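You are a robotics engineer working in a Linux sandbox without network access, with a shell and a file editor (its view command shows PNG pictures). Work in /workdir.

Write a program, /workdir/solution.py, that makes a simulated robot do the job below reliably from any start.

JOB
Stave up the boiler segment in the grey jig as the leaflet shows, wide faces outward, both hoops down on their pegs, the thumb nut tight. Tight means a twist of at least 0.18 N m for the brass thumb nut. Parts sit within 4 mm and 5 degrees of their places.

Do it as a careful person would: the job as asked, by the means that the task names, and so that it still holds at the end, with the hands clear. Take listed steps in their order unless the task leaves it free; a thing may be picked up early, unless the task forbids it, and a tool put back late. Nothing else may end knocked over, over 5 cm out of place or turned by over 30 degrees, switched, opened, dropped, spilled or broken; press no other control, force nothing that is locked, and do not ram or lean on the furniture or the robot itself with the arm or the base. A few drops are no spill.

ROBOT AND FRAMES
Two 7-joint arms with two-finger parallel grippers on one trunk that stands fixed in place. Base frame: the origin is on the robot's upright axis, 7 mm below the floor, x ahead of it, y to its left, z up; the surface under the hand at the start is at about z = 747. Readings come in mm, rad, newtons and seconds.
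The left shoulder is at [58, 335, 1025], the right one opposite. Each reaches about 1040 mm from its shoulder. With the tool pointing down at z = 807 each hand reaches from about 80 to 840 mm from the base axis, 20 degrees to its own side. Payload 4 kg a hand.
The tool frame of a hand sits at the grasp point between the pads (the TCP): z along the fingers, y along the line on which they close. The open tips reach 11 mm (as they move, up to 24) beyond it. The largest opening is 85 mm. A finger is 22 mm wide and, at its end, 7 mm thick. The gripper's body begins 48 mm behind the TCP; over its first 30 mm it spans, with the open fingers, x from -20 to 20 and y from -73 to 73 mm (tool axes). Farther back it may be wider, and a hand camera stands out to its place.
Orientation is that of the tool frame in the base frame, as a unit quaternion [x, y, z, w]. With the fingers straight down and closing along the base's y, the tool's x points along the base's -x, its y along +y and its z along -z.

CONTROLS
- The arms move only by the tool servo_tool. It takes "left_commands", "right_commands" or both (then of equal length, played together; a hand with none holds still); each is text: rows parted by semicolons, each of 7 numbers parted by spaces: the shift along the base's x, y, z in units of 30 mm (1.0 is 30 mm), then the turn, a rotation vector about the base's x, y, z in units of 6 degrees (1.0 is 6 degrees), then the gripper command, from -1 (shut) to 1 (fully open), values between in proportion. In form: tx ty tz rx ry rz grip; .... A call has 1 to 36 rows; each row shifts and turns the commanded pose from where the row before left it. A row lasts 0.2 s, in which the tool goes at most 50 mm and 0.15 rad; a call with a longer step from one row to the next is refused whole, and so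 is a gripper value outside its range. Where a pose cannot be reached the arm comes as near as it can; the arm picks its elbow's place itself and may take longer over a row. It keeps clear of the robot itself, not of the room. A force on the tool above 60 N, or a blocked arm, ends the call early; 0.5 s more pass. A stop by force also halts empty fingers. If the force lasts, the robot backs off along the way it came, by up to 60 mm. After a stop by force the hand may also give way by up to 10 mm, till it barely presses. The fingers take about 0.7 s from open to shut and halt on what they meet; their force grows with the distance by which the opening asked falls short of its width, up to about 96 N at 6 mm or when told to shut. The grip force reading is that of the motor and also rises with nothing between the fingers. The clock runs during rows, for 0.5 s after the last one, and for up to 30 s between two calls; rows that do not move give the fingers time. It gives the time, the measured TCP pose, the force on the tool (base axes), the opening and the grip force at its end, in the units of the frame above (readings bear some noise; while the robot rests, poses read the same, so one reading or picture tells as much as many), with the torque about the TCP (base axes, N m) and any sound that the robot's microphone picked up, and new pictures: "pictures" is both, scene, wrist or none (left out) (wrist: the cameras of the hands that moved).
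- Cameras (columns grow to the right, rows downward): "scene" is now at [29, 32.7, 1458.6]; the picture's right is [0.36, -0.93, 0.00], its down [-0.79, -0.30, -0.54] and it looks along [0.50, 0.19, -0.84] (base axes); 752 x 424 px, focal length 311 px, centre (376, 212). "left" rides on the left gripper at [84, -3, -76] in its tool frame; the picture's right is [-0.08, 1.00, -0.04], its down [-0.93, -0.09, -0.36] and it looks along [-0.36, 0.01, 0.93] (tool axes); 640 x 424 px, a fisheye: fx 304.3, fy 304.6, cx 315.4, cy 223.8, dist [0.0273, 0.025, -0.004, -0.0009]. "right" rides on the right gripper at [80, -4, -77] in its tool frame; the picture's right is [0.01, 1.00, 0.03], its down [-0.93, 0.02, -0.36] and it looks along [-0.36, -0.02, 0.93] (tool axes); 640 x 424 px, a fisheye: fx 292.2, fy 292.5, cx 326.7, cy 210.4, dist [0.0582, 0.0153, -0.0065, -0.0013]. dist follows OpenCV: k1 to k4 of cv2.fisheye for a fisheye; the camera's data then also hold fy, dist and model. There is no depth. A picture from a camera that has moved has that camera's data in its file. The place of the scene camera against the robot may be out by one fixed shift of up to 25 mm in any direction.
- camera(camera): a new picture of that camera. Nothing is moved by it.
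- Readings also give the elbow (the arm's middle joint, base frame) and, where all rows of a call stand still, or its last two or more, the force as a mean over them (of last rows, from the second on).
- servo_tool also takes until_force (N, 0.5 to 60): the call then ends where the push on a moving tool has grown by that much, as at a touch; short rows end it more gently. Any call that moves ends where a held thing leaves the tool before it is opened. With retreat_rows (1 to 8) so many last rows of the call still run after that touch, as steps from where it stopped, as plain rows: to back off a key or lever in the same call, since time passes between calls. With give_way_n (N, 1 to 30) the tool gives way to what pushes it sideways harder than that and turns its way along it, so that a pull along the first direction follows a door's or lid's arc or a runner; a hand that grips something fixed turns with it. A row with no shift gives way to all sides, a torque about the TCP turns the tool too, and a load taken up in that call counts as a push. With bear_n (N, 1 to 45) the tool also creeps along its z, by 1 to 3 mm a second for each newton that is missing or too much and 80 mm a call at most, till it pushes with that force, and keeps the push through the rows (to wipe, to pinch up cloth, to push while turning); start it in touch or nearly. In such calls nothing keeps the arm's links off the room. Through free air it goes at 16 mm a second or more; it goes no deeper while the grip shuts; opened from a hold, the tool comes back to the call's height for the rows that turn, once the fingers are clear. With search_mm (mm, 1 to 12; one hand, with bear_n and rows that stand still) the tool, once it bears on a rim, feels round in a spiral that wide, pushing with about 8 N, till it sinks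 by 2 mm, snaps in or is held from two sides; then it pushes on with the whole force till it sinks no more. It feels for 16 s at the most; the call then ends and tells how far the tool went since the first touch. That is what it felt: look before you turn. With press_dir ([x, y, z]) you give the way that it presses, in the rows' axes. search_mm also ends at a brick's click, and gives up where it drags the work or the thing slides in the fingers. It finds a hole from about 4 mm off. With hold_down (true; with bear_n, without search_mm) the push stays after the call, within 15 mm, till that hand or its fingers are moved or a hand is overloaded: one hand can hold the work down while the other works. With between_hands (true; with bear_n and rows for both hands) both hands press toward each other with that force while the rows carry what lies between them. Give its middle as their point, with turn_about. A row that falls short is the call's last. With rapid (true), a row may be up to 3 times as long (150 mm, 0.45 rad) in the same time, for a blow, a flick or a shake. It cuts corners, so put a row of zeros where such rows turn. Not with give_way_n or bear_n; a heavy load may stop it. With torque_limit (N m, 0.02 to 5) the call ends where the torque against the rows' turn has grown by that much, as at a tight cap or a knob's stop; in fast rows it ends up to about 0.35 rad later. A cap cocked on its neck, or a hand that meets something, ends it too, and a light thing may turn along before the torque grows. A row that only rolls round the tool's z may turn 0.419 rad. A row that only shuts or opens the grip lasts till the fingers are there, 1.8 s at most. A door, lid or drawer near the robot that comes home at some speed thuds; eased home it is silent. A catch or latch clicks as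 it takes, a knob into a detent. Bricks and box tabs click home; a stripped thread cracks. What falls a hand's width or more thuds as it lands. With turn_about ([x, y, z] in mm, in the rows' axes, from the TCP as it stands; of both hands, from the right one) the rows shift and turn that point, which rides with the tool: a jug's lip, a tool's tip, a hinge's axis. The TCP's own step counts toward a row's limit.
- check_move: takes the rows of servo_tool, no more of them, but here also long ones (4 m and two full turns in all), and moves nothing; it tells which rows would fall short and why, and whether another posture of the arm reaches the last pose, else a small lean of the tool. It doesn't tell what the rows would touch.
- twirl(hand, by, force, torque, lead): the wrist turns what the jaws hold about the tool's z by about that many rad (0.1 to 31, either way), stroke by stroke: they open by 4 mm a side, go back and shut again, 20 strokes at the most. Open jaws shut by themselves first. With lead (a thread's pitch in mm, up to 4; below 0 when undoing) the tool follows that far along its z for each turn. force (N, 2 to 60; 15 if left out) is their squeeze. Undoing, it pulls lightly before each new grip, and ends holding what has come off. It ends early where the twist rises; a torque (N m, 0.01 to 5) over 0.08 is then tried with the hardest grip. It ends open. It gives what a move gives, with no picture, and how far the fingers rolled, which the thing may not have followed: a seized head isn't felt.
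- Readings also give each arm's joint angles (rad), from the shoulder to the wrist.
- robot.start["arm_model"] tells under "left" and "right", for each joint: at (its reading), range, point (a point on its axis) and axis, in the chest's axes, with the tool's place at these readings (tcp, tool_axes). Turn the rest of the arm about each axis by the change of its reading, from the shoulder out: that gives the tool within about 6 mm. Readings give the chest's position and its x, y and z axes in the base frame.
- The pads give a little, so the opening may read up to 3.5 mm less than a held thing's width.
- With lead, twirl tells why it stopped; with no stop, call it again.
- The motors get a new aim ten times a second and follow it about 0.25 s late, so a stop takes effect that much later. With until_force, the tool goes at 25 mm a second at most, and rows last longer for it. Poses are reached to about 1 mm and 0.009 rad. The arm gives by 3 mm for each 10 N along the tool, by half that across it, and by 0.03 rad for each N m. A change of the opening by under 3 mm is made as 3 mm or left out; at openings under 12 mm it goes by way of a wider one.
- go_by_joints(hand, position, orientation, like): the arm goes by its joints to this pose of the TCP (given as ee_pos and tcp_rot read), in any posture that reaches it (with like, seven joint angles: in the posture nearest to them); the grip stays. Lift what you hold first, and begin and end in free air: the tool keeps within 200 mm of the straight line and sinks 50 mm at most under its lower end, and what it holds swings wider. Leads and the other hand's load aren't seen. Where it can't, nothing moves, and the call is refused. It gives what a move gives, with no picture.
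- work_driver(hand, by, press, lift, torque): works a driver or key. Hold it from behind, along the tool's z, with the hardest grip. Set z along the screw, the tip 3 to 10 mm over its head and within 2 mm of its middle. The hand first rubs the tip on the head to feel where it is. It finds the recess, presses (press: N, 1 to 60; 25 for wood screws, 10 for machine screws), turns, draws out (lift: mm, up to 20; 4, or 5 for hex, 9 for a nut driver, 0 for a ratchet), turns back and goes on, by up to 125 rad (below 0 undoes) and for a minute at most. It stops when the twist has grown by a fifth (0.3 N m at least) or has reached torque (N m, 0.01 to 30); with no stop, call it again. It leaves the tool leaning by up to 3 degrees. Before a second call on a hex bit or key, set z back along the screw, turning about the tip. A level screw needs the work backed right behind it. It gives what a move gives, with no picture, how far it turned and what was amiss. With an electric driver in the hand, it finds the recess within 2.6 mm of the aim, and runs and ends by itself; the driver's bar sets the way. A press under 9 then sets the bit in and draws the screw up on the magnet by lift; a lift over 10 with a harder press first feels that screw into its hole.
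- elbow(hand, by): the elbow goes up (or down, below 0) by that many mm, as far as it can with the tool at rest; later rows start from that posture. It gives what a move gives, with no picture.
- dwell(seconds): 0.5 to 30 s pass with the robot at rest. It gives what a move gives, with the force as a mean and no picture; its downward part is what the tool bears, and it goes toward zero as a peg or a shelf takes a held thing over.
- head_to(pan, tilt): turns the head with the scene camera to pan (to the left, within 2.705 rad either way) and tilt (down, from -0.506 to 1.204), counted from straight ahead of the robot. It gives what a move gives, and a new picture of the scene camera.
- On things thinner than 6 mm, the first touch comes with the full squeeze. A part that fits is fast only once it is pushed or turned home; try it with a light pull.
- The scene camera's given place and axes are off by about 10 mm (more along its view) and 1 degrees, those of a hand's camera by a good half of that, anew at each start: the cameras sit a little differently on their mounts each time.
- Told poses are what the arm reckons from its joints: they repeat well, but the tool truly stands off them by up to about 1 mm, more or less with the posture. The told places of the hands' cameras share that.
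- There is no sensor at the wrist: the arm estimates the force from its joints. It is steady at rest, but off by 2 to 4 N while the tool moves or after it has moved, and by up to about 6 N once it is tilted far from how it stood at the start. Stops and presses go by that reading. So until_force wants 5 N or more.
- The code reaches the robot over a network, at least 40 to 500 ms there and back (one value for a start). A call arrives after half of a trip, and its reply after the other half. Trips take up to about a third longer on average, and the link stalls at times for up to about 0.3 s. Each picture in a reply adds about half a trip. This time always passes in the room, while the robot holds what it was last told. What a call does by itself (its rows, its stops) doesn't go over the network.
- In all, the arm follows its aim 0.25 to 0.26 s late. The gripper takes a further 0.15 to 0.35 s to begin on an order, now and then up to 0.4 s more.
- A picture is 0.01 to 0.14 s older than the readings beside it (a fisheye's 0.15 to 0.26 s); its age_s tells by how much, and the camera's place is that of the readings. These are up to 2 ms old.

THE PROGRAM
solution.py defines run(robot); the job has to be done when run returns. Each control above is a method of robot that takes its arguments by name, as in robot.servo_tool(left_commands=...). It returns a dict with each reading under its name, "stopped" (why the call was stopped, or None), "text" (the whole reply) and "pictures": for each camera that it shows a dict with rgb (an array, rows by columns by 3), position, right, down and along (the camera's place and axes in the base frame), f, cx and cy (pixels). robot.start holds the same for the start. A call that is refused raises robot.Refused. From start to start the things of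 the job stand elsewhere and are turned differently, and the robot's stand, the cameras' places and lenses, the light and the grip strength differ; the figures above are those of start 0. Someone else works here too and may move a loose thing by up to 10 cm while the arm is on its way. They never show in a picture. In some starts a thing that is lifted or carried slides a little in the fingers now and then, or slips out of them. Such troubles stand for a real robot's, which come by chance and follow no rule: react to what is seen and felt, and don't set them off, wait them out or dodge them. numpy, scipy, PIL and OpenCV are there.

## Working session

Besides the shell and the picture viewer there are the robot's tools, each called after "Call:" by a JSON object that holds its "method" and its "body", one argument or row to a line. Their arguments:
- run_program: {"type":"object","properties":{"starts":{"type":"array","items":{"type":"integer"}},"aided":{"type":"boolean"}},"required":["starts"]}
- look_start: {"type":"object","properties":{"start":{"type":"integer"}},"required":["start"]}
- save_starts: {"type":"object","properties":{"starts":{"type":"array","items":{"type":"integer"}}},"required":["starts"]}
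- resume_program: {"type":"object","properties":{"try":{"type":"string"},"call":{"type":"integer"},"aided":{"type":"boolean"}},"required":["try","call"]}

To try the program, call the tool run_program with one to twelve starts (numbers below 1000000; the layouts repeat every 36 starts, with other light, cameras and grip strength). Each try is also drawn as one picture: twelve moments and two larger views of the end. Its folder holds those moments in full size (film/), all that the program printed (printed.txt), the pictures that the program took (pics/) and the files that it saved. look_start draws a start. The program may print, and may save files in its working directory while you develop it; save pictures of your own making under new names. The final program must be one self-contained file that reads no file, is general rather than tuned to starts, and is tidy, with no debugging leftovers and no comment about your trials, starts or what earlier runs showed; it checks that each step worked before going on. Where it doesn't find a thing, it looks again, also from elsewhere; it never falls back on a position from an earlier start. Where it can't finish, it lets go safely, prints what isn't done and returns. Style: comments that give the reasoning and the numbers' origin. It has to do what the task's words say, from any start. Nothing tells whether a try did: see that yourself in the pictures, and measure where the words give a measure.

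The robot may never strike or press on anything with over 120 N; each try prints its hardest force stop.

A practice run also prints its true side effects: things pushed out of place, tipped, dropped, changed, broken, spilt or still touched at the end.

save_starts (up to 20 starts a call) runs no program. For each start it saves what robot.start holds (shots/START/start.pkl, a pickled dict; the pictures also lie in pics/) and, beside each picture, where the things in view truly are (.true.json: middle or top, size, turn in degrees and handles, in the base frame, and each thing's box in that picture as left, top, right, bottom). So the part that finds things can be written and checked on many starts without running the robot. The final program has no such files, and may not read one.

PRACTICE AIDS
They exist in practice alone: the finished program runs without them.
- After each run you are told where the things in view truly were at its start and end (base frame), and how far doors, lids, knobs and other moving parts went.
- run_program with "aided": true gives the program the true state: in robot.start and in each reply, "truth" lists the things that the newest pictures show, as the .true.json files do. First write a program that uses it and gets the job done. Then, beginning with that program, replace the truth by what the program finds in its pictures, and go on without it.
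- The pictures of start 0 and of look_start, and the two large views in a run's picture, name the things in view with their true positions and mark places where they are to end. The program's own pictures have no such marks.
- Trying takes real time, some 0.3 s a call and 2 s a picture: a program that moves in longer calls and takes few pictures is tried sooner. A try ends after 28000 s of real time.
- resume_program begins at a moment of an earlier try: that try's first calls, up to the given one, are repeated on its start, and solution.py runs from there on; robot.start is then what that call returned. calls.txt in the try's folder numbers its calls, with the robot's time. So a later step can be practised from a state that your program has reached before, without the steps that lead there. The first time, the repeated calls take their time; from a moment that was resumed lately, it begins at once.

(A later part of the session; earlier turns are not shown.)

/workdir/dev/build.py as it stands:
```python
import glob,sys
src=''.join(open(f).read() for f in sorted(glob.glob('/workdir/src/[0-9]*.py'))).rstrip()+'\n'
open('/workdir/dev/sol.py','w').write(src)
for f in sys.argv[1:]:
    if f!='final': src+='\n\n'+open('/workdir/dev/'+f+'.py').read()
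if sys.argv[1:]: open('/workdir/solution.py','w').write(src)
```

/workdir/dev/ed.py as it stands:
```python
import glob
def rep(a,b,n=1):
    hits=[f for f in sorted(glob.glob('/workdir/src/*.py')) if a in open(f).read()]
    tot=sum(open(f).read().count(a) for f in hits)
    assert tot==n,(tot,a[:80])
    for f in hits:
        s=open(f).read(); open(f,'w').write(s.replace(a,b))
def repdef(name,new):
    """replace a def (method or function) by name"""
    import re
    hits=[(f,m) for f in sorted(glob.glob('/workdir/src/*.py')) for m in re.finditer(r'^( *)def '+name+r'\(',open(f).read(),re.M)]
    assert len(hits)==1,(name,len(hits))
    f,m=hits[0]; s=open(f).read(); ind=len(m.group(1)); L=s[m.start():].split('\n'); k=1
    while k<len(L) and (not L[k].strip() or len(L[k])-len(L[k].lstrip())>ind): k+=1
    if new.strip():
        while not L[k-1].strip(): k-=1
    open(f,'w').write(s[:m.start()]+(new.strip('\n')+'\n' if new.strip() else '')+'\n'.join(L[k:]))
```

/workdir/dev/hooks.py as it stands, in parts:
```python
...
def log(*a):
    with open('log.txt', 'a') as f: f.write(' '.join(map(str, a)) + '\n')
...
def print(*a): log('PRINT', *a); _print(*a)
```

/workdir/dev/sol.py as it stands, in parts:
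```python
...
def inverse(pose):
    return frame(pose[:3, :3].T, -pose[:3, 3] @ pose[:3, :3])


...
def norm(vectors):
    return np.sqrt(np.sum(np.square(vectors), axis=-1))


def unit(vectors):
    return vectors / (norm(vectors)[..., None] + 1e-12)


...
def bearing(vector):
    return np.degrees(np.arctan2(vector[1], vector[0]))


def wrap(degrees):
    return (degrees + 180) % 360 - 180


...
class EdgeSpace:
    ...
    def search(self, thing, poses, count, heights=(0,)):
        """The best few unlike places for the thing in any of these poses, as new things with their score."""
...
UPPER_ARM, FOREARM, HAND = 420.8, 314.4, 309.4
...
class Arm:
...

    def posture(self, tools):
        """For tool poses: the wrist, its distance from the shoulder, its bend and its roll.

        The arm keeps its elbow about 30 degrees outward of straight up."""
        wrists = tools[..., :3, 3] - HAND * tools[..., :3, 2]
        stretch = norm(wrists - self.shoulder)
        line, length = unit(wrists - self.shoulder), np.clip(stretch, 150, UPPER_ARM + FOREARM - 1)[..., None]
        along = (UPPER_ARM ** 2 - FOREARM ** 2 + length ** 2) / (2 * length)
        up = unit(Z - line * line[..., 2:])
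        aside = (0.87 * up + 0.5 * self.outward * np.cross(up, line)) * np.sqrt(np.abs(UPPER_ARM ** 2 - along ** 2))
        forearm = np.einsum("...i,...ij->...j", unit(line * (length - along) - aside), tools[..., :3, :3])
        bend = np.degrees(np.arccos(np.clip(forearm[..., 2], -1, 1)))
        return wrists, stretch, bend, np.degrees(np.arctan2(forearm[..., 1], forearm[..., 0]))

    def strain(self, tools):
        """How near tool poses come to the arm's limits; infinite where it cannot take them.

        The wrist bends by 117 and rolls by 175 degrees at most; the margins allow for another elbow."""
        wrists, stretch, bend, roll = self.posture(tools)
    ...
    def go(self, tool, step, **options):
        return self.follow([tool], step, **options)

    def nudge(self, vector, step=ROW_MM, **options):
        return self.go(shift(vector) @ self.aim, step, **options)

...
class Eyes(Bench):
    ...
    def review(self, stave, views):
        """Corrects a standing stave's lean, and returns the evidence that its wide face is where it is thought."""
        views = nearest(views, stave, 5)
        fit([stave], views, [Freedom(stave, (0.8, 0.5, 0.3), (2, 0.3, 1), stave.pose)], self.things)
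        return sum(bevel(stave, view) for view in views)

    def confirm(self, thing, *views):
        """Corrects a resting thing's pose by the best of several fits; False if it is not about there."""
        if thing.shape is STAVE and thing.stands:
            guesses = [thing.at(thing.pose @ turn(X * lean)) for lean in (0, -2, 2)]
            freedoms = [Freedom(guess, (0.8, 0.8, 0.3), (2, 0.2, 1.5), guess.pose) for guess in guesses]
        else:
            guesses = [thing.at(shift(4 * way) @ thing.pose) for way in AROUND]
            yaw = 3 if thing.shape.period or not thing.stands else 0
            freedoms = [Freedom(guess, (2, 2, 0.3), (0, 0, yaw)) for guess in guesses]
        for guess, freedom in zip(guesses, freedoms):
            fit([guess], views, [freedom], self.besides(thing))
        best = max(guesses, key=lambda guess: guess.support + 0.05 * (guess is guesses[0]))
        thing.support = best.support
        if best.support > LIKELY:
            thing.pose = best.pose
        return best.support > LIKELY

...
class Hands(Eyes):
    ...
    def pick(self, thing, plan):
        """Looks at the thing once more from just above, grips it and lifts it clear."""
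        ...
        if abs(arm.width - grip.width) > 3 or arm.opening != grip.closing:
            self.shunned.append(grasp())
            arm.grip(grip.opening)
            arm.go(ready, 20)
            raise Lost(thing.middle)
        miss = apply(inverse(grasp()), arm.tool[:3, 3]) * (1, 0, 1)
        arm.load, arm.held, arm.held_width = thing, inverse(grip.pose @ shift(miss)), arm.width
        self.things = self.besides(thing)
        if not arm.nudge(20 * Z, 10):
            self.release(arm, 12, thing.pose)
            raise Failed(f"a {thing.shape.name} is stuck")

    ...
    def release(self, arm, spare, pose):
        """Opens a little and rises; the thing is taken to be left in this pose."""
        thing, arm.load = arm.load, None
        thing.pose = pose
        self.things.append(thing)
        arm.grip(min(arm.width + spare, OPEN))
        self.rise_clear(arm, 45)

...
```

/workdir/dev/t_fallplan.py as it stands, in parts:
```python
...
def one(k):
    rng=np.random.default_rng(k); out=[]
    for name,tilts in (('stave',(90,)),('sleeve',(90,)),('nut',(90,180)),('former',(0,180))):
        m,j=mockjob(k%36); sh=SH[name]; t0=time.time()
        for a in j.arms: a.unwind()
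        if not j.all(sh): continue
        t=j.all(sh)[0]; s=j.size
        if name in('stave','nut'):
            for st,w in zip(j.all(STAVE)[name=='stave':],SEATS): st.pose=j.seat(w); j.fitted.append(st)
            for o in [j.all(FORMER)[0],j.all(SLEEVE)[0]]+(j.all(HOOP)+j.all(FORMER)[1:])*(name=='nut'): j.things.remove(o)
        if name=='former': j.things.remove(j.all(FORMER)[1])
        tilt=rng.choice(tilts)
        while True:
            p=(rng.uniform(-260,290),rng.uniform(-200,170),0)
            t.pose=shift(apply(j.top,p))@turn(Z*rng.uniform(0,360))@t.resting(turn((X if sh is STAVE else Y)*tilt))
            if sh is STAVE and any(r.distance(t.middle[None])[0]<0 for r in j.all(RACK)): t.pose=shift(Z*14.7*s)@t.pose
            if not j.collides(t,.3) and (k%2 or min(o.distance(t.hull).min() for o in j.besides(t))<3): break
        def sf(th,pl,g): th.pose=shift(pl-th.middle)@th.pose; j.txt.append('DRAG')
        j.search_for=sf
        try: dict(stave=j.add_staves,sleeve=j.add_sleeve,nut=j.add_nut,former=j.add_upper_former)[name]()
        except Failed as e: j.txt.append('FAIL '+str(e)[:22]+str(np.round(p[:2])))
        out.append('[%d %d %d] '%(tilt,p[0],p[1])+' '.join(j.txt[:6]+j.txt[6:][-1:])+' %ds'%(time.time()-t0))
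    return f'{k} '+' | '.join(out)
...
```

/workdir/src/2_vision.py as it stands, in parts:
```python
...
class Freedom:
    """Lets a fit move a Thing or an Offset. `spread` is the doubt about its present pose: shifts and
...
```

```bash
cd /workdir/dev && f(){ sed -n "/^#$2 /,/^#$3 /p" ../runs/$1/log.txt | cut -c1-330 | sed 's/stops so far: 1//'; echo; }; f 032_start74 101 119; f 032_start79 121 145
```

```text
#101 264.5 l camer aligned_view/view [626.2, 58.7, 890.6] F [-0.7, 2.5, 0.9] w 12.8 0.0 j [0.0, 0.9, -0.9, 1.4, 0.9, 1.0, -0.7]
  confirm stave 0.82 [0.1, 0.1, 0.0, -0.1, 0.0, 0.2]
PICK stave left 2.12 tilt 8 at [-177.  -31.   49.] to [-43.  -0.  13.]
#102 269.6 l servo pick/travel [730.8, 154.3, 872.1] F [-2.7, 1.6, 2.4] w 20.8 0.0 j [0.1, 1.1, -0.6, 0.7, 0.7, 1.4, -1.2]
#103 269.6 l camer pick/view [730.8, 154.3, 872.1] F [-2.7, 1.6, 2.4] w 20.8 0.0 j [0.1, 1.1, -0.6, 0.7, 0.7, 1.4, -1.2]
  confirm stave 0.55 [-0.9, -0.7, -0.0, -0.1, -0.1, -2.7]
#104 271.5 l servo attempt/pick [730.9, 155.4, 862.6] F [0.2, 2.4, 2.2] w 20.8 0.1 j [0.1, 1.1, -0.6, 0.8, 0.7, 1.3, -1.2]
#105 273.7 l servo attempt/pick [730.7, 155.7, 833.0] F [0.8, -0.1, 2.1] w 20.8 0.0 j [0.1, 1.1, -0.6, 0.8, 0.7, 1.3, -1.2]
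#106 275.5 l servo pick/grip [731.0, 155.8, 833.5] F [0.5, -0.3, 2.1] w 5.1 74.4 j [0.1, 1.1, -0.6, 0.8, 0.7, 1.3, -1.2]
#107 277.1 l servo attempt/pick [730.6, 155.8, 833.8] F [9.3, -2.4, -13.3] w 4.8 74.3 j [0.1, 1.1, -0.6, 0.8, 0.7, 1.3, -1.2]
#108 279.4 l servo attempt/travel [731.0, 156.4, 845.4] F [1.7, 4.4, 3.8] w 4.8 74.2 j [0.1, 1.1, -0.6, 0.7, 0.7, 1.4, -1.2]  stopped in row 7 (left hand): the arm was blocked; the commanded pose is now the measured one
#109 282.6 l servo travel/rise_clear [729.6, 156.6, 955.6] F [0.8, 1.9, 0.5] w 4.8 74.5 j [0.2, 1.1, -0.6, 0.4, 0.6, 1.7, -1.0] 
#110 287.5 l go_by travel/unwind [308.8, 415.5, 1065.5] F [-0.8, 2.3, 1.2] w 4.8 74.3 j [-0.3, -0.1, -0.0, 1.9, 0.0, 1.4, -1.2] 
#111 295.7 l servo attempt/travel [626.1, 61.9, 953.1] F [-2.3, 2.6, -1.1] w 4.8 74.3 j [0.2, 0.8, -0.5, 1.0, 0.3, 1.2, 0.2] 
#112 297.6 l servo attempt/travel [643.1, 43.1, 946.6] F [-2.8, 2.5, 0.6] w 4.8 74.4 j [0.2, 0.9, -0.5, 0.9, 0.3, 1.3, 0.3] 
#113 297.6 l camer aligned_view/view [643.1, 43.1, 946.6] F [-2.8, 2.5, 0.6] w 4.8 74.4 j [0.2, 0.9, -0.5, 0.9, 0.3, 1.3, 0.3]
  inhand stave 0.81 0.38 [0.4, 0.6, 0.1, -0.0, -0.0, -0.0] | 
#114 299.9 l servo put_stave/carry [650.2, 43.7, 943.7] F [-0.9, 1.9, -0.1] w 4.8 73.9 j [0.2, 0.9, -0.5, 0.9, 0.3, 1.3, 0.3] 
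     off [-1.1, 1.2, 0.6, 0.1, 0.2, -0.2]
#115 303.4 l servo put_stave/carry [650.7, 44.4, 879.1] F [-1.4, 1.7, 0.1] w 4.8 74.7 j [0.2, 0.9, -0.4, 1.0, 0.3, 1.1, 0.3] 
     off [-0.7, 0.4, 0.0, 0.1, 0.1, -0.2]
#116 306.8 l servo put_stave/carry [650.4, 44.1, 859.0] F [0.4, 1.2, 1.6] w 4.8 74.7 j [0.2, 0.9, -0.4, 1.1, 0.3, 1.1, 0.3]  stopped in row 12 (left hand): touch
     off [-0.0, 0.3, 7.9, -0.2, -0.3, -0.2]
#117 308.1 l servo put_stave/carry [650.4, 43.6, 866.2] F [-0.9, 3.0, 0.1] w 4.8 74.6 j [0.2, 0.9, -0.4, 1.1, 0.3, 1.1, 0.3] 
     off [-0.5, 0.4, 0.2, -0.3, -0.3, -0.1]
#118 309.7 l servo put_stave/carry [643.7, 43.1, 863.8] F [1.1, 1.7, 0.3] w 4.8 74.4 j [0.2, 0.9, -0.4, 1.1, 0.3, 1.1, 0.3] 
     off [-0.3, 0.3, -0.2, 0.1, 0.0, 0.3]
#119 311.4 l servo put_stave/carry [643.6, 43.3, 854.9] F [-0.8, 2.7, 5.0] w 4.8 74.3 j [0.2, 0.9, -0.4, 1.1, 0.3, 1.0, 0.3] 

#121 301.4 l camer aligned_view/view [656.1, 63.1, 900.1] F [-2.9, 0.8, -0.7] w 12.7 0.0 j [0.1, 1.0, -0.8, 1.0, 0.7, 1.2, -0.1]
  confirm stave 0.75 [0.7, 0.0, 0.0, -0.2, 0.0, -0.4]
PICK stave left 2.94 tilt 16 at [-177.   11.   49.] to [-37.  21.  13.]
#122 307.0 l servo pick/travel [747.1, 163.4, 883.2] F [-1.9, -0.4, -0.7] w 20.7 0.1 j [0.2, 1.1, -0.4, 0.7, 0.6, 1.4, -1.4]
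#123 307.0 l camer pick/view [747.1, 163.4, 883.2] F [-1.9, -0.4, -0.7] w 20.7 0.1 j [0.2, 1.1, -0.4, 0.7, 0.6, 1.4, -1.4]
  confirm stave 0.51 [-0.7, -0.6, -0.1, -0.4, -0.1, -2.0]
#124 308.6 l servo attempt/pick [747.5, 163.9, 873.9] F [-2.8, 0.4, 1.9] w 20.7 0.0 j [0.2, 1.1, -0.4, 0.7, 0.6, 1.3, -1.4]
#125 310.9 l servo attempt/pick [747.7, 163.7, 843.3] F [-0.7, -0.4, 0.7] w 20.7 0.1 j [0.2, 1.1, -0.4, 0.8, 0.6, 1.3, -1.4]
#126 312.7 l servo pick/grip [748.6, 163.4, 842.9] F [1.1, -1.0, 1.2] w 4.8 80.1 j [0.2, 1.1, -0.4, 0.8, 0.6, 1.3, -1.4]
#127 314.2 l servo attempt/pick [747.9, 164.0, 843.5] F [7.5, -3.0, -12.9] w 5.1 80.6 j [0.2, 1.1, -0.4, 0.8, 0.6, 1.3, -1.4]
#128 316.5 l servo attempt/travel [744.7, 157.1, 849.1] F [3.7, -4.2, -0.2] w 5.1 81.0 j [0.2, 1.1, -0.4, 0.6, 0.6, 1.4, -1.4]  stopped in row 8 (left hand): the arm was blocked; the commanded pose is now the measured one
#129 319.8 l servo travel/rise_clear [742.4, 162.1, 973.1] F [-0.9, 0.0, 1.5] w 4.8 80.3 j [0.3, 1.2, -0.3, 0.1, 0.6, 1.8, -1.2] 
#130 325.3 l go_by travel/unwind [308.6, 414.8, 1064.8] F [-1.0, -0.6, -0.4] w 4.8 80.8 j [-0.3, -0.1, -0.0, 1.9, -0.0, 1.3, -1.2] 
#131 333.4 l servo attempt/travel [604.1, 112.3, 977.9] F [-2.4, 1.0, 0.2] w 4.8 80.1 j [0.1, 0.6, -0.4, 1.3, 0.1, 1.1, 0.3] 
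#132 336.5 l servo attempt/travel [669.4, 45.5, 959.1] F [-1.0, 1.2, 0.4] w 4.8 80.8 j [0.1, 0.9, -0.5, 0.9, 0.2, 1.2, 0.7] 
#133 336.5 l camer aligned_view/view [669.4, 45.5, 959.1] F [-1.0, 1.2, 0.4] w 4.8 80.8 j [0.1, 0.9, -0.5, 0.9, 0.2, 1.2, 0.7]
  inhand stave 0.76 0.15 [0.1, 0.7, -0.1, 0.1, 0.0, -0.0] | 
#134 338.3 l servo put_stave/carry [675.6, 44.3, 952.5] F [-0.8, 0.3, 0.1] w 4.8 80.7 j [0.1, 0.9, -0.5, 0.9, 0.2, 1.2, 0.7] 
     off [-0.6, -1.3, 0.1, -0.3, -0.0, 0.2]
#135 341.8 l servo put_stave/carry [675.6, 44.5, 889.0] F [-2.3, 0.3, 0.4] w 4.8 80.9 j [0.1, 0.9, -0.5, 1.0, 0.2, 1.1, 0.7] 
     off [-0.1, -0.6, 0.4, 0.2, -0.2, -0.3]
#136 344.9 l servo put_stave/carry [675.7, 44.0, 871.8] F [-1.1, 1.6, 0.6] w 4.8 80.6 j [0.1, 1.0, -0.5, 1.0, 0.2, 1.0, 0.7]  stopped in row 11 (left hand): touch
     off [-0.6, -0.5, 11.2, 0.2, -0.2, -0.3]
#137 346.1 l servo put_stave/carry [675.6, 45.0, 878.8] F [-2.1, 0.8, -1.1] w 4.8 80.0 j [0.1, 0.9, -0.5, 1.0, 0.2, 1.0, 0.7] 
     off [-0.2, -0.6, -0.0, 0.3, 0.1, 0.2]
#138 347.6 l servo put_stave/carry [667.9, 45.4, 876.9] F [0.5, 0.8, 0.5] w 4.8 80.2 j [0.1, 0.9, -0.5, 1.1, 0.2, 1.0, 0.7] 
     off [0.0, 0.1, 0.1, 0.3, 0.1, 0.0]
#139 349.5 l servo put_stave/carry [668.0, 45.0, 869.8] F [-2.5, 1.7, 3.0] w 4.8 80.2 j [0.1, 0.9, -0.5, 1.1, 0.2, 1.0, 0.7] 
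     off [-0.8, -0.6, 1.0, -0.2, 0.4, 0.1]
#140 350.7 l servo put_stave/carry [668.6, 44.2, 870.0] F [-3.0, 0.7, 5.0] w 4.8 81.0 j [0.1, 0.9, -0.5, 1.1, 0.2, 1.0, 0.7] 
     off [-0.6, 1.0, 1.6, 0.0, -0.3, -0.0]
#141 352.4 l servo lower/carry [668.5, 45.0, 869.9] F [-2.5, 1.9, 1.6] w 4.8 80.1 j [0.1, 0.9, -0.5, 1.1, 0.2, 1.0, 0.7]  stopped in row 4 (left hand): touch
     off [-0.1, 0.9, 17.3, 0.0, -0.2, -0.2]
#142 369.9 l servo put_stave/feel_in [667.6, 44.8, 869.3] F [-2.8, 1.1, 5.0] w 4.8 80.3 j [0.1, 0.9, -0.5, 1.1, 0.2, 1.0, 0.7] the left tool went since the first touch: [-1.0, -0.3, -0.2] 
#143 371.7 l servo lower/carry [667.7, 46.2, 869.4] F [-2.2, 1.5, 1.3] w 4.8 80.7 j [0.1, 0.9, -0.5, 1.1, 0.2, 1.0, 0.7]  stopped in row 5 (left hand): touch
     off [0.3, 0.9, 16.8, -0.2, 0.4, -0.5]
#144 375.4 l servo add/attempt [666.4, 46.1, 959.1] F [-1.8, 1.6, -0.9] w 4.8 80.5 j [0.1, 0.9, -0.5, 0.9, 0.2, 1.2, 0.7] 
#145 375.4 l camer aligned_view/view [666.4, 46.1, 959.1] F [-1.8, 1.6, -0.9] w 4.8 80.5 j [0.1, 0.9, -0.5, 0.9, 0.2, 1.2, 0.7]
```

```bash
cd /workdir/dev && cat > /tmp/t.py <<'E'
import glob,re,numpy as np
rows=[]
for f in sorted(glob.glob('../runs/0[23]*/log.txt')):
    L=open(f).read().split('\n'); conf=pick=None
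    for i,l in enumerate(L):
        if l.startswith('PICK'): pick=l
        if l.startswith('  confirm'): conf=l
        if ' pick/grip ' in l and 'stave' in pick and re.search(r' (48|49|50|47|46)\.\] to',pick):
            g=lambda s:[eval(x) for x in re.findall(r'\[[^\]]*\]',s)[:2]]
            (p0,f0),(p1,f1)=g(l),g(L[i+1]); c=eval(conf[conf.index('['):]); s=float(conf.split()[2])
            rows.append((s,*c,p1[2]-p0[2],f1[2]-f0[2]))
            if p1[2]-p0[2]<17 or abs(c[5])>1.9: print(f[8:-8],l.split()[0],pick[11:50],conf[15:],round(p1[2]-p0[2],1),f1)
R=np.array(rows); print(len(R),R.mean(0).round(2),R.std(0).round(2))
E
python3 - < /tmp/t.py; sed -n 60,95p ../src/5_find.py
```

```text
025_start24 #272 left 1.11 tilt 24 at [213.  12.  49.] t  0.56 [0.5, -0.6, -0.0, -0.9, 0.1, 2.1] 9.9 [2.5, -1.9, -13.1]
029_start37 #104 left 1.76 tilt 8 at [-212.  -31.   48.]  0.45 [-0.2, -0.1, -0.0, 0.5, 0.0, -2.6] 21.3 [-0.8, -0.5, -2.0]
029_start52 #66 left 1.77 tilt 8 at [-213.  -31.   49.]  0.62 [-0.2, 0.5, -0.0, 0.4, -0.0, -2.3] 20.7 [-0.6, 0.0, 0.1]
029_start52 #124 right 1.18 tilt 24 at [213. -31.  49.]   0.84 [0.4, -0.2, 0.1, -0.2, 0.0, -2.8] 20.2 [0.3, -0.5, 0.8]
032_start74 #106 left 2.12 tilt 8 at [-177.  -31.   49.]  0.55 [-0.9, -0.7, -0.0, -0.1, -0.1, -2.7] 0.3 [9.3, -2.4, -13.3]
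032_start79 #126 left 2.94 tilt 16 at [-177.   11.   49.  0.51 [-0.7, -0.6, -0.1, -0.4, -0.1, -2.0] 0.6 [7.5, -3.0, -12.9]
730 [ 8.00e-01 -1.00e-02 -2.00e-02  2.00e-02 -2.00e-02 -0.00e+00 -3.00e-02
  2.03e+01 -1.33e+00] [0.13 0.56 0.43 0.06 0.26 0.06 0.61 1.18 1.58]
    def survey(self):
        """Finds the jig, calibrates the cameras on it, and then finds the rest of the kit around it."""
        self.find_jig()
        views = [arm.first_view for arm in self.arms]
        for arm in self.arms:
            arm.unwind()
        for arm in self.arms:
            for tool in self.calibration_poses(arm):
                self.travel(arm, tool, OPEN)
                views.append(arm.view())
        self.calibrate(views)
        wide_views = [views[2], views[-2]]
        wanted = {FULL_RACK: 2, FORMER: 2, HOOP: 2, SLEEVE: 1, NUT: 1}
        quarters = [(190, 110), (190, -110), (-220, -110), (-170, 110)]
        rim = [(-330, -120), (0, -150), (0, 170), (290, 0), (-180, 0), (180, 0)]
        for places, distance in ((quarters, 290), (rim + quarters, 230)):
            wide_views += [self.look_at(apply(self.top, (x, y, 0)), distance) for x, y in places]
            space = EdgeSpace(wide_views, self.top, (440, 310), 2.5)
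            for shape, count in (*wanted.items(), (STICK, 3)):
                self.things += self.standing(shape, space, count - len(self.all(shape)))
            missing = [shape.name for shape, count in wanted.items() if len(self.all(shape)) < count]
            if not missing:
                break
        else:
            raise Failed("not found: " + ", ".join(missing))
        for rack in self.all(FULL_RACK):
            rack.shape = RACK
        staves = [Thing(STAVE, rack.pose @ shift(slot * self.size), self.size)
                  for rack in self.all(RACK) for slot in SLOTS]
        self.things += staves
        bevels = [self.review(stave, views + wide_views[2:]) for stave in staves]
        for stave, evidence in zip(staves, bevels):
            # A stave that shows its bevels only faintly is taken to face like the rest.
            if evidence + np.mean(bevels) / 3 < 0:
                stave.pose = stave.pose @ turn(Z * 180)
```

```bash
cd /workdir/dev && f(){ sed -n "/^#$2 /,/^#$3 /p" ../runs/$1/log.txt | cut -c1-330 | sed 's/stops so far: 1//'; echo; }; f 032_start96 330 345;  f 032_start96 358 372; f 032_start96 427 436; grep -n "INSPECT\|FOUND\|LOST\|^PICK" ../runs/032_start96/log.txt | sed -n '/PICK hoop/,$p' | head
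```

```text
#330 705.3 l camer aligned_view/view [616.6, 134.2, 958.7] F [1.5, 0.8, 0.8] w 85.2 0.0 j [-0.2, 0.8, -0.6, 1.3, -0.1, 1.1, -0.7]
RING [0.72, 0.72, 0.68, 0.72, 0.72, 0.72, 0.72, 0.72, 0.72, 0.72, 0.72, 0.72]
PICK former left 12.27 tilt 60 at [-33. -97.  12.] to [ 187. -137.   40.]
#331 720.3 l servo pick/travel [595.0, 180.9, 894.1] F [0.4, 1.8, -0.7] w 85.2 0.1 j [-0.4, 0.7, -0.5, 2.2, -2.3, 0.6, -2.7]
#332 722.8 l servo pick/travel [592.2, 185.8, 810.1] F [-0.2, 3.4, -1.5] w 85.2 0.0 j [-0.4, 1.0, -0.5, 2.2, -2.6, 0.8, -2.7]
#333 722.8 l camer pick/view [592.2, 185.8, 810.1] F [-0.2, 3.4, -1.5] w 85.2 0.0 j [-0.4, 1.0, -0.5, 2.2, -2.6, 0.8, -2.7]
  confirm former 0.72 [-0.3, -0.1, -0.0, -0.0, -0.0, 0.0]
#334 724.3 l servo attempt/pick [594.3, 187.2, 801.5] F [-0.4, 1.9, -1.0] w 85.2 0.0 j [-0.4, 1.0, -0.5, 2.2, -2.6, 0.8, -2.7]
#335 726.4 l servo attempt/pick [594.3, 187.3, 771.4] F [1.6, 3.5, -1.4] w 85.2 0.0 j [-0.4, 1.1, -0.5, 2.2, -2.6, 0.9, -2.7]
#336 728.3 l servo pick/grip [594.1, 187.4, 771.6] F [1.5, 3.7, -1.4] w 79.6 70.4 j [-0.4, 1.1, -0.5, 2.2, -2.6, 0.9, -2.7]
#337 729.6 l servo attempt/pick [594.0, 187.5, 791.1] F [-0.2, 3.8, -2.1] w 79.6 70.1 j [-0.4, 1.1, -0.5, 2.2, -2.6, 0.8, -2.7]
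#338 732.7 l servo travel/rise_clear [593.9, 187.3, 907.2] F [-0.8, 2.4, -0.6] w 79.6 70.4 j [-0.6, 0.8, -0.7, 2.2, -2.6, 0.6, -2.8]
PRINT Trying again, since go_by_joints was refused: it found no way there; nothing moved.
ASIDE
#340 734.3 l servo travel/rise_clear [593.9, 187.1, 907.0] F [-0.8, 2.5, -0.6] w 79.6 70.1 j [-0.6, 0.8, -0.7, 2.2, -2.6, 0.6, -2.8]
PRINT Setting the load down on the spot, since go_by_joints was refused: it found no way there; nothing moved.
#342 741.3 l servo attempt/lay_aside [594.9, 187.2, 772.0] F [0.1, 4.4, 0.1] w 79.6 70.4 j [-0.4, 1.1, -0.5, 2.2, -2.6, 0.9, -2.6] stopped in row 30 (left hand): touch
#343 742.7 l servo release/grip [593.9, 187.0, 771.7] F [-0.2, 3.9, -0.4] w 85.2 0.0 j [-0.4, 1.1, -0.5, 2.2, -2.6, 0.9, -2.6]
#344 745.8 l servo release/rise_clear [594.0, 187.1, 898.1] F [0.2, 1.2, -1.2] w 85.2 0.1 j [-0.6, 0.8, -0.7, 2.2, -2.6, 0.6, -2.8]
PICK former left 12.23 tilt 60 at [-34. -97.  12.] to [ 137. -137.   40.]
#345 753.5 l servo pick/travel [595.1, 186.7, 811.8] F [0.0, 3.8, -0.3] w 85.2 0.0 j [-0.5, 1.0, -0.5, 2.2, -2.6, 0.8, -2.7]

#358 784.5 l servo pick/travel [596.8, 185.7, 812.4] F [-0.8, 1.1, -2.0] w 85.2 0.0 j [-0.3, 0.8, -0.5, 2.1, -2.7, 0.4, -2.8]
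#359 784.5 l camer pick/view [596.8, 185.7, 812.4] F [-0.8, 1.1, -2.0] w 85.2 0.0 j [-0.3, 0.8, -0.5, 2.1, -2.7, 0.4, -2.8]
  confirm former 0.65 [-0.2, 0.2, 0.3, -0.0, -0.0, -0.0]
#360 785.9 l servo attempt/pick [597.1, 186.0, 802.4] F [-0.6, 2.9, -0.9] w 85.2 0.0 j [-0.3, 0.8, -0.5, 2.1, -2.7, 0.4, -2.8]
#361 788.1 l servo attempt/pick [597.5, 185.9, 772.5] F [0.7, 0.8, -0.3] w 85.2 0.1 j [-0.3, 0.9, -0.4, 2.1, -2.7, 0.5, -2.8]
#362 790.1 l servo pick/grip [597.6, 186.3, 772.6] F [1.0, 0.5, -0.9] w 79.6 71.2 j [-0.3, 0.9, -0.4, 2.1, -2.7, 0.5, -2.8]
#363 791.4 l servo attempt/pick [597.2, 186.2, 792.1] F [-0.3, 2.9, -1.7] w 79.6 71.1 j [-0.3, 0.9, -0.5, 2.1, -2.7, 0.4, -2.8]
#364 794.2 l servo set_down/travel [565.4, 165.8, 849.0] F [0.9, 3.6, 0.2] w 79.6 70.7 j [-0.5, 0.8, -0.8, 1.9, -3.0, -0.2, -3.1] left hand out of reach, approached as far as the arm can: row 10 (row 10: joint 5, 7 at its end (1 is at the shoulder); short by 8.0 mm and 0.14 rad)
#365 795.4 l servo travel/rise_clear [565.6, 166.9, 861.9] F [-0.8, -0.1, -0.5] w 79.6 70.9 j [-0.6, 0.8, -0.9, 1.9, -3.0, -0.3, -3.1] left hand out of reach, approached as far as the arm can: row 2 (row 2: joint 5, 7 at its end (1 is at the shoulder); short by 11.0 mm and 0.017 rad)
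PRINT Trying again, since go_by_joints was refused: it found no way there; nothing moved.
ASIDE
#367 799.6 l servo set_down/travel [485.1, 106.8, 798.7] F [2.5, 3.7, -0.2] w 79.6 70.8 j [-0.7, 1.3, -1.2, 1.9, -2.5, -0.5, -2.1]
#368 799.6 l camer aligned_view/view [485.1, 106.8, 798.7] F [2.5, 3.7, -0.2] w 79.6 70.8 j [-0.7, 1.3, -1.2, 1.9, -2.5, -0.5, -2.1]
  inhand former 0.82 0.57 [-0.8, 0.5, -0.3, -0.3, 0.0, 0.0] | 
#369 801.7 l servo set_down/carry [484.2, 106.2, 790.9] F [1.3, 3.3, -0.1] w 79.6 71.3 j [-0.7, 1.3, -1.1, 1.9, -2.5, -0.5, -2.1]
     off [-0.0, 0.3, -0.1, -0.3, 0.1, 0.4]
#370 805.6 l servo set_down/carry [484.7, 106.1, 772.6] F [1.0, 2.5, 1.0] w 79.6 71.0 j [-0.6, 1.3, -1.1, 1.9, -2.5, -0.4, -2.1] stopped in row 16 (left hand): touch
     off [-0.5, 0.3, -4.8, -0.1, 0.1, 0.1]
#371 806.5 l servo lay_aside/set_down [484.7, 106.0, 772.6] F [0.8, 2.5, 0.6] w 79.6 70.5 j [-0.6, 1.3, -1.1, 1.9, -2.5, -0.4, -2.1]
#372 807.9 l servo release/grip [484.7, 106.0, 772.6] F [0.9, 2.4, 0.5] w 85.2 0.1 j [-0.6, 1.3, -1.1, 1.9, -2.5, -0.4, -2.1]

#427 940.9 l camer aligned_view/view [592.4, 94.1, 952.7] F [1.1, 1.2, 0.3] w 85.2 0.1 j [0.8, 0.7, 0.2, 1.3, 0.5, 1.1, 0.2]
RING [0.72, 0.72, 0.72, 0.72, 0.72, 0.72, 0.72, 0.72, 0.72, 0.72, 0.72, 0.72]
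PICK hoop right 4.23 tilt 40 at [-197.   99.    8.] to [ 0.  0. 42.]
#428 947.9 l servo travel/park [309.2, 415.2, 1064.1] F [1.6, 0.6, 1.0] w 85.2 0.0 j [0.5, -0.2, 0.7, 1.9, 0.1, 1.4, -1.4]
#429 953.9 r servo pick/travel [804.7, 126.5, 815.3] F [1.2, -0.3, 0.7] w 30.8 0.1 j [0.3, 1.3, -0.7, 0.7, 0.4, 0.6, 0.4]
#430 953.9 r camer pick/view [804.7, 126.5, 815.3] F [1.2, -0.3, 0.7] w 30.8 0.1 j [0.3, 1.3, -0.7, 0.7, 0.4, 0.6, 0.4]
  confirm hoop 0.8 [-1.1, 0.6, -0.0, 0.0, 0.0, 0.1]
#431 955.3 r servo attempt/pick [806.3, 127.1, 806.4] F [1.5, 1.6, 0.7] w 30.8 0.1 j [0.3, 1.3, -0.7, 0.7, 0.4, 0.6, 0.4]
#432 957.5 r servo attempt/pick [805.9, 127.0, 776.0] F [0.0, 0.4, 4.9] w 30.8 0.1 j [0.3, 1.4, -0.7, 0.7, 0.4, 0.6, 0.4]
#433 959.2 r servo pick/grip [807.1, 127.2, 776.6] F [0.1, 0.6, 2.7] w 7.6 72.3 j [0.3, 1.4, -0.7, 0.7, 0.4, 0.6, 0.4]
#434 960.7 r servo pick/grip [807.2, 127.1, 775.2] F [0.0, 0.4, 1.3] w 30.8 0.1 j [0.3, 1.4, -0.7, 0.7, 0.4, 0.6, 0.4]
#435 962.1 r servo attempt/pick [805.8, 126.6, 816.2] F [1.1, 0.9, 0.5] w 30.8 0.0 j [0.3, 1.3, -0.7, 0.7, 0.4, 0.6, 0.4]
#436 964.6 r servo add/rise_clear [804.7, 127.4, 907.1] F [1.0, 0.8, 1.0] w 30.8 0.1 j [0.3, 1.2, -0.7, 0.6, 0.4, 0.8, 0.4]

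650:PICK hoop right 4.23 tilt 40 at [-197.   99.    8.] to [ 0.  0. 42.]
661:LOST hoop [-198.  100.    8.]
684:INSPECT hoop 0.74 > 0.64 [-133.4  149.9    7.5] z [ 0.01 -0.    1.  ] 
685:FOUND 0.64 [-133.4  149.9    7.5] axes z [ 0.01 -0.    1.  ]
686:PICK hoop left 2.39 tilt 20 at [-133.  150.    8.] to [ 0.  0. 42.]
714:INSPECT hoop 0.0 > 0.72 [ 0.6  0.2 87.9] z [-0.    0.01  1.  ] 
737:INSPECT hoop 0.0 > 0.63 [ 0.6 -0.  49.6] z [0. 0. 1.] 
739:PICK hoop right 0.87 tilt 0 at [197. 122.   7.] to [ 0.  0. 70.]
769:INSPECT hoop 0.0 > 0.63 [-1.   0.2 77.7] z [ 0.01 -0.    1.  ] 
792:INSPECT hoop 0.0 > 0.71 [-0.6 -0.  76.9] z [ 0. -0.  1.] 
```

```bash
cd /workdir/dev && f(){ sed -n "/^#$2 /,/^#$3 /p" ../runs/$1/log.txt | cut -c1-330 | sed -E 's/ j \[[^]]*\]//'; echo; }; f 032_start80 379 389;  f 032_start80 408 418; f 032_start80 439 450; grep SURVEY ../runs/032_start80/log.txt | cut -c1-60; grep -h "shove" ../runs/032_start80/log.txt | sed -E 's/ j \[[^]]*\]//' | cut -c1-200
```

```text
#379 845.9 l camer aligned_view/view [583.4, 5.3, 863.7] F [0.8, -1.9, 1.5] w 84.7 0.2
INSPECT stave 0.85 > 0.64 [101.4  54.2   2.2] z [ 0. -1.  0.] 
FOUND 0.64 [101.4  54.2   2.2] axes z [ 0. -1.  0.]
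PICK stave left 8.96 tilt 2 at [101.  54.   2.] to [ -79. -103.    2.]
#380 855.7 l servo pick/travel [592.7, -15.6, 793.0] F [-0.5, 0.4, -0.1] w 32.6 0.1
#381 855.7 l camer pick/view [592.7, -15.6, 793.0] F [-0.5, 0.4, -0.1] w 32.6 0.1
  confirm stave 0.98 [-1.1, 0.1, -0.0, -0.0, 0.0, -0.0]
#382 856.8 l servo attempt/pick [592.0, -16.3, 783.7] F [-0.5, -0.1, 0.2] w 32.6 0.1
#383 858.4 l servo attempt/pick [591.6, -17.0, 761.3] F [-1.6, 0.3, 4.0] w 32.6 0.3
#384 860.0 l servo attempt/pick [591.6, -16.9, 761.4] F [-0.9, -0.1, 1.5] w 32.6 0.1 stopped in row 5 (left hand): touch
#385 860.8 l servo pick/grip [591.6, -16.9, 761.4] F [-0.5, -0.3, 1.3] w 32.6 0.2
#386 861.9 l servo attempt/pick [592.8, -15.1, 794.1] F [-0.7, -0.6, -0.7] w 32.6 0.1
#387 864.3 l servo add/rise_clear [592.6, -15.1, 881.7] F [-0.1, -0.2, -0.9] w 32.6 0.1
LOST stave [102.  54.   2.]
#388 866.5 l servo look_at/travel [536.2, 49.0, 906.4] F [-0.3, -0.4, 0.6] w 32.6 0.0
#389 868.3 l servo look_at/grip [536.2, 49.0, 906.3] F [-0.3, -0.3, 0.5] w 85.3 0.1

#408 918.7 l camer aligned_view/view [583.1, 5.7, 863.9] F [1.3, -1.7, 0.6] w 85.3 0.0
INSPECT stave 0.8 > 0.7 [101.4  54.1   2.3] z [-0.01 -1.    0.  ] 
FOUND 0.7 [101.4  54.1   2.3] axes z [-0.01 -1.    0.  ]
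PICK stave right 9.5 tilt 2 at [101.  54.   2.] to [ 91. 112.   2.]
#409 926.5 l servo travel/park [308.5, 415.3, 1065.1] F [0.1, -0.4, 0.5] w 85.3 0.1
#410 934.4 r servo pick/travel [594.6, -14.7, 792.3] F [-0.8, -0.1, 0.7] w 32.0 0.1
#411 935.3 r servo pick/travel [594.6, -14.7, 792.6] F [-0.8, 0.2, 0.7] w 32.0 0.1
#412 935.3 r camer pick/view [594.6, -14.7, 792.6] F [-0.8, 0.2, 0.7] w 32.0 0.1
  confirm stave 0.81 [-0.1, 0.1, -0.5, -0.0, -0.2, 0.0]
#413 936.4 r servo attempt/pick [594.2, -15.8, 783.4] F [0.3, 0.2, -0.6] w 32.0 0.0
#414 938.0 r servo attempt/pick [593.8, -15.3, 761.4] F [-1.9, 0.7, 4.2] w 32.0 0.1
#415 939.7 r servo attempt/pick [594.2, -15.1, 761.4] F [-0.4, 1.4, 2.2] w 32.0 0.1 stopped in row 5 (right hand): touch
#416 940.5 r servo pick/grip [593.9, -15.5, 761.4] F [0.1, 1.8, 0.8] w 32.0 0.1
#417 941.6 r servo attempt/pick [592.8, -14.5, 794.0] F [-0.8, 0.4, -0.9] w 32.0 0.1
#418 944.0 r servo add/rise_clear [592.9, -14.9, 882.7] F [-1.3, 0.4, -1.5] w 32.0 0.0

#439 1004.2 r camer aligned_view/view [570.9, -5.8, 863.3] F [-0.1, 0.8, -2.3] w 85.3 0.1
INSPECT stave 0.78 > 0.74 [101.2  54.1   2.3] z [-0.01 -1.    0.  ] 
FOUND 0.74 [101.2  54.1   2.3] axes z [-0.01 -1.    0.  ]
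PICK stave right 10.25 tilt 20 at [101.  54.   2.] to [ -91. -122.    2.]
#440 1011.7 r servo pick/travel [608.0, -28.9, 796.3] F [0.1, 1.4, 1.0] w 32.0 0.1
#441 1011.7 r camer pick/view [608.0, -28.9, 796.3] F [0.1, 1.4, 1.0] w 32.0 0.1
  confirm stave 0.97 [0.1, 0.1, -0.1, 0.0, 0.2, -0.0]
#442 1012.7 r servo attempt/pick [608.3, -29.7, 785.9] F [-0.4, 2.4, -0.4] w 32.0 0.1
#443 1014.4 r servo attempt/pick [608.4, -29.6, 761.9] F [0.2, 2.3, -0.5] w 32.0 0.1
#444 1016.6 r servo attempt/pick [608.9, -29.7, 757.2] F [0.1, 1.5, 0.0] w 32.0 0.1 stopped in row 8 (right hand): touch
#445 1018.4 r servo pick/grip [607.8, -29.6, 758.2] F [-0.2, 1.8, 1.8] w 22.4 19.9
#446 1019.6 r servo attempt/pick [608.3, -29.2, 777.8] F [-0.1, 0.8, -1.1] w 22.4 19.8
#447 1026.3 r servo set_down/travel [516.3, 216.6, 783.8] F [0.7, 2.4, 0.2] w 22.4 19.7
#448 1026.3 r camer aligned_view/view [516.3, 216.6, 783.8] F [0.7, 2.4, 0.2] w 22.4 19.7
  inhand stave 0.84 0.47 [-0.8, 0.6, -0.2, -0.0, -0.1, 0.0] | 
#449 1027.8 r servo set_down/carry [516.4, 216.8, 776.8] F [0.6, 2.8, -0.5] w 22.4 20.0
     off [-0.3, -0.2, -0.1, -0.2, 0.2, -0.1]
#450 1031.8 r servo set_down/carry [516.6, 217.3, 758.1] F [0.0, 1.6, 1.5] w 22.4 19.8 stopped in row 16 (right hand): touch

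SURVEY size 0.985 [612.   104.98 742.89] [('jig', 0.9, 0.0, 
#302 618.1 l servo shove/travel [602.3, -2.2, 769.3] F [-0.1, -1.6, -0.4] w 0.0 27.1
#303 620.8 l servo add/shove [601.3, -3.4, 756.7] F [-0.7, -1.4, 1.8] w 0.0 28.3 stopped in row 10 (left hand): touch
#304 621.6 l servo add/shove [601.3, -3.3, 756.7] F [-1.9, -2.9, 1.6] w 0.0 26.9
#305 624.8 l servo add/shove [551.0, 27.5, 758.5] F [1.3, -1.7, 3.7] w 0.0 27.3
#328 699.7 l servo shove/travel [480.0, 115.3, 770.1] F [-0.9, -0.7, 0.4] w 0.0 17.8
#329 702.0 l servo add/shove [479.8, 115.6, 756.8] F [-0.7, -0.9, 1.4] w 0.0 18.0 stopped in row 9 (left hand): touch
#330 702.9 l servo add/shove [479.7, 115.6, 756.8] F [-0.8, -0.9, 1.3] w 0.0 18.4
#331 705.9 l servo add/shove [509.7, 63.3, 757.3] F [0.3, -1.9, 1.9] w 0.0 17.8
#354 780.5 l servo shove/travel [504.6, 70.2, 768.1] F [-0.4, -0.6, 0.6] w 0.0 26.8
#355 783.1 l servo add/shove [504.0, 70.2, 755.0] F [-0.4, 0.0, 2.0] w 0.0 27.3 stopped in row 10 (left hand): touch
#356 783.9 l servo add/shove [504.2, 70.0, 755.0] F [-0.2, -0.4, 1.2] w 0.0 27.3
#357 787.2 l servo add/shove [547.3, 26.6, 755.3] F [0.2, -0.4, 0.3] w 0.0 27.2
```

```bash
cd /workdir/dev && cat > /tmp/t.py <<'E'
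from ed import *
rep("Freedom(stave, (0.8, 0.5, 0.3), (2, 0.3, 1), stave.pose)","Freedom(stave, (0.8, 0.5, 0.3), (2, 0.3, 0.3), stave.pose)")
rep('''            freedoms = [Freedom(guess, (0.8, 0.8, 0.3), (2, 0.2, 1.5), guess.pose) for guess in guesses]
''','''            # A slot or the groove lets it lean, but hardly twist.
            freedoms = [Freedom(guess, (0.8, 0.8, 0.3), (2, 0.2, 0.3), guess.pose) for guess in guesses]
''')
rep('''        if not arm.nudge(20 * Z, 10):
            self.release(arm, 12, thing.pose)
''','''        gripped = arm.aim
        if not arm.nudge(20 * Z, 10) or (arm.tool - gripped)[2, 3] < 8:
            # A stave that is gripped askew jams in its slot, and is better taken anew than torn out.
            self.shunned.append(gripped)
            arm.go(gripped, 10)
            self.release(arm, 12, thing.pose)
''')
repdef('posture','''
    def posture(self, tools):
        """For tool poses: the wrist, its distance from the shoulder, its bend and its roll.

        The arm keeps its elbow about 30 degrees outward of straight up. A bend against that of the elbow
        counts as negative: on the way there the wrist would have to flip over."""
        wrists = tools[..., :3, 3] - HAND * tools[..., :3, 2]
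        stretch = norm(wrists - self.shoulder)
        line, length = unit(wrists - self.shoulder), np.clip(stretch, 150, UPPER_ARM + FOREARM - 1)[..., None]
        along = (UPPER_ARM ** 2 - FOREARM ** 2 + length ** 2) / (2 * length)
        up = unit(Z - line * line[..., 2:])
        aside = (0.87 * up + 0.5 * self.outward * np.cross(up, line)) * np.sqrt(np.abs(UPPER_ARM ** 2 - along ** 2))
        forearm = unit(line * (length - along) - aside)
        inside = unit(np.cross(np.cross(aside, line), forearm))
        forearm, inside = np.einsum("k...i,...ij->k...j", [forearm, inside], tools[..., :3, :3])
        bend = np.copysign(np.degrees(np.arccos(np.clip(forearm[..., 2], -1, 1))), inside[..., 2] + 0.1)
        return wrists, stretch, bend, np.degrees(np.arctan2(forearm[..., 1], forearm[..., 0]))
''')
E
python3 - < /tmp/t.py; sed -n 121,174p ../src/2_vision.py; python3 build.py; cp /tmp/after0.txt /tmp/before0.txt; cp /tmp/after1.txt /tmp/before1.txt; (timeout 550 python3 t_plan.py "range(0,36,2)" > /tmp/after0.txt & timeout 550 python3 t_plan.py "range(1,36,2)" > /tmp/after1.txt; wait) 2>&1 | tail -8; diff <(sort -n /tmp/before?.txt | sed -E 's/ [0-9]+$//') <(sort -n /tmp/after?.txt| sed -E 's/ [0-9]+$//')
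```

```text
class Freedom:
    """Lets a fit move a Thing or an Offset. `spread` is the doubt about its present pose: shifts and
    turns along the axes of `basis` (a camera's own for an Offset), then the relative size."""

    def __init__(self, target, shifts, turns, basis=None, size=0.0):
        self.target, self.basis = target, basis
        self.spread = np.r_[np.broadcast_to(shifts, 3), np.radians(np.broadcast_to(turns, 3)), size]
        if basis is None and isinstance(target, Thing):
            self.basis = shift(target.middle)

    def effect(self, thing, view, points, rates):
        """Pixels that the matched points move for one spread of each freedom."""
        if self.target is thing:
            basis, sign = self.basis, 1
        elif self.target is view.mount or self.target is view.drift:
            basis, sign = view.pose, -1
        else:
            return np.zeros((len(points), 7))
        moments = np.cross(points - basis[:3, 3], rates)
        growth = np.sum((points - thing.origin) * rates, 1)
        return sign * np.c_[rates @ basis[:3, :3], moments @ basis[:3, :3], growth] * self.spread

    def move(self, step):
        step = step * self.spread
        change = shift(step[:3]) @ turn(np.degrees(step[3:6]))
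        if self.basis is None:
            self.target.pose = self.target.pose @ change
        else:
            self.target.pose = self.basis @ change @ inverse(self.basis) @ self.target.pose
            self.target.size *= 1 + step[6]


def fit(things, views, freedoms, others=(), reaches=(4, 3, 2, 1.5)):
    """Moves what is free until the things' edges lie on the pictures' edges (robust least squares).

    Leaves in each thing's `support` the share of its visible edge points that found an edge."""
    moved = np.zeros(7 * len(freedoms))
    for reach in reaches:
        matches = [(thing, view, *view.match(thing, [*things, *others], reach)) for thing in things for view in views]
        effects = np.vstack([np.hstack([freedom.effect(*match[:4]) for freedom in freedoms]) for match in matches])
        misses, weights = (np.concatenate([match[column] for match in matches]) for column in (4, 5))
        step = np.zeros_like(moved)
        for tolerance in reach * (0.2 + 0.5 ** np.arange(1, 8)):
            weighted = effects.T * (2 * weights / (1 + ((misses - effects @ step) / tolerance) ** 2))
            step = np.linalg.solve(weighted @ effects + np.eye(len(step)), weighted @ misses - moved)
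        moved += step
        for freedom, part in zip(freedoms, step.reshape(-1, 7)):
            freedom.move(part)
    hits = weights * (np.abs(misses - effects @ step) < 0.8)
    for thing in things:
        own = np.concatenate([np.full(len(match[2]), match[0] is thing) for match in matches])
        thing.support = hits[own].sum() / max(own.sum(), 12)


7c7
< 6 foR30 slR0 L8 L0 L8 R24 L8 L24 L24 L24 L24 L16 L24 L0 foL0 hoR10 hoR10 thR0 room24 2158
---
> 6 foL30 slL0 L16 L0 L8 L8 L8 L24 L24 L24 L24 L16 L24 L0 foL0 hoR10 hoR10 thR0 room24 2110
9c9
< 8 foL30 slL0 L8 L16 L8 L8 L8 L24 L24 L24 L16 L16 L24 L0 foL0 hoL10 hoL30*(4) hoL0 thL0 room77 2134
---
> 8 foL30 slL0 L8 L16 L8 L8 L8 L24 L24 L24 L16 L16 L24 L0 foL0 hoL10 hoL30*(4) hoL0 thL0 room64 2130
13c13
< 12 foL30 slL0 L8 L8 L8 L16 L32 L24 L24 L24 L16 L24 L24 L0 foL0 hoR10 hoR20 thR0 room42 2075
---
> 12 foL30 slL0 L8 L8 L8 L16 L32 L24 L24 L24 L16 L24 L24 L0 foL0 hoR10 hoR20 thR0 room42 2057
25c25
< 24 foL30 slL30 L16 L24 L8 L16 L32 L24 L24 L24 L16 L24 L24 L6 foL0 hoL10 hoL40 thL0 room57 2045
---
> 24 foL30 slL30 L16 L24 L8 L16 L32 L24 L24 L24 L16 L24 L24 L6 foL0 hoL10 hoL40 thL0 room57 2043
31c31
< 30 foL30 slL15 L24 L32 L8 L16 L32 L24 L24 L24 L16 L24 L24 L6 foL15 hoL10 hoL45*(5) hoL20 thR0 room45 2146
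---
> 30 foL30 slL15 L24 L32 L8 L16 L32 L24 L24 L24 L16 L24 L24 L6 foL15 hoL10 hoL45*(5) hoR0 thR0 room45 2161
```

```bash
cd /workdir/dev && cat > /tmp/t.py <<'E'
from sol import *
import glob,pickle
np.set_printoptions(suppress=True, precision=2, linewidth=200)
R=[];S=[]
for f in sorted(glob.glob('../runs/0[23]*/states.pkl')):
    st=pickle.load(open(f,'rb'))
    c=[s for n,s in sorted(st.items()) if any(t[0]=='stave' for t in s['things'])]
    if not c: continue
    T=c[0]['things']; J=inverse(T[0][1])
    R+=[(wrap(2*bearing((J@t[1])[:3,0]))/2,abs((J@t[1])[0,3])/t[2],(J@t[1])[1,3]/t[2]) for t in T if t[0]=='rack']
    S+=[wrap(2*bearing((J@t[1])[:3,0]))/2 for t in T if t[0]=='stave']
R=np.array(R);S=np.array(S); print(len(R),R.mean(0),R.std(0),R.min(0),R.max(0)); print(S.mean(),S.std(),S.min(),S.max())
E
python3 - < /tmp/t.py; python3 - <<'E'
s=open('t_fallplan.py').read()
s=s.replace("        j.search_for=sf\n","        j.search_for=sf\n        g0=m.go_by_joints; m.go_by_joints=lambda **k:(j.txt.append('UNWIND'),g0(**k))[1]\n")
open('t_fallplan.py','w').write(s)
E
nohup python3 t_fallplan.py "range(0,48)" > /tmp/fall.txt 2>&1 & sleep 560; cat /tmp/fall.txt | wc -l
```

```text
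138 [  0.02 173.83  -9.82] [0.05 4.14 0.24] [ -0.1  167.65 -10.31] [  0.15 180.49  -9.42]
0.05202305186565314 0.29488944617973434 -0.8096638626503534 1.142568904130144
31
```

```bash
sleep 330; cat /tmp/fall.txt | tr '|' '\n' | grep -E "FAIL|UNWIND|DRAG" ; wc -l /tmp/fall.txt
```

```text
 [90 -256 107] DRAG DRAG DRAG DRAG DRAG DRAG FAIL no hand can get at a s[-257.  107.] 99s 
 [90 -244 -145] slL33*(9) UNWIND slL15 2s 
 [180 1 96] DRAG thL30*(12) thL30*(6) thL0 43s 
 [90 99 -15] DRAG thL33*(7) thL0 21s 
 [90 99 0] DRAG slL20*(11) slL50 18s 
 [90 -244 40] DRAG DRAG DRAG thL0*(11) thL60*(6) thL0 49s 
 [180 63 64] DRAG thR30*(14) thR30*(7) thR0 55s 
 [90 -96 -28] DRAG slL33*(8) slL0 18s 
 [90 -133 -117] thR33*(8) UNWIND thR0 17s 
 [90 -12 -99] DRAG thL33*(7) thR0 35s 
 [180 -47 56] DRAG thL0*(18) thL60*(11) thL60*(6) thL0 50s 
48 /tmp/fall.txt
```

```bash
cd /workdir/dev; k=$(grep FAIL /tmp/fall.txt | cut -d' ' -f1); sed "s/j.txt.append('DRAG')/print(apply(inverse(j.top),pl).round(), (inverse(j.top)@th.pose)[:2,2], [(o.shape.name,apply(inverse(j.top),o.middle)[:2].round()) for o in j.things if o.shape in (HOOP,NUT,SLEEVE,FORMER,STICK) and norm(o.middle-pl)<160], norm(pl[:2]).round())/; s/,('sleeve',(90,)),('nut',(90,180)),('former',(0,180))/,/" t_fallplan.py > /tmp/t.py; python3 - "[$k]" < /tmp/t.py
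```

```text
9 [90 167 64] stL2*(10) stL45*(4) stL0 3s
```

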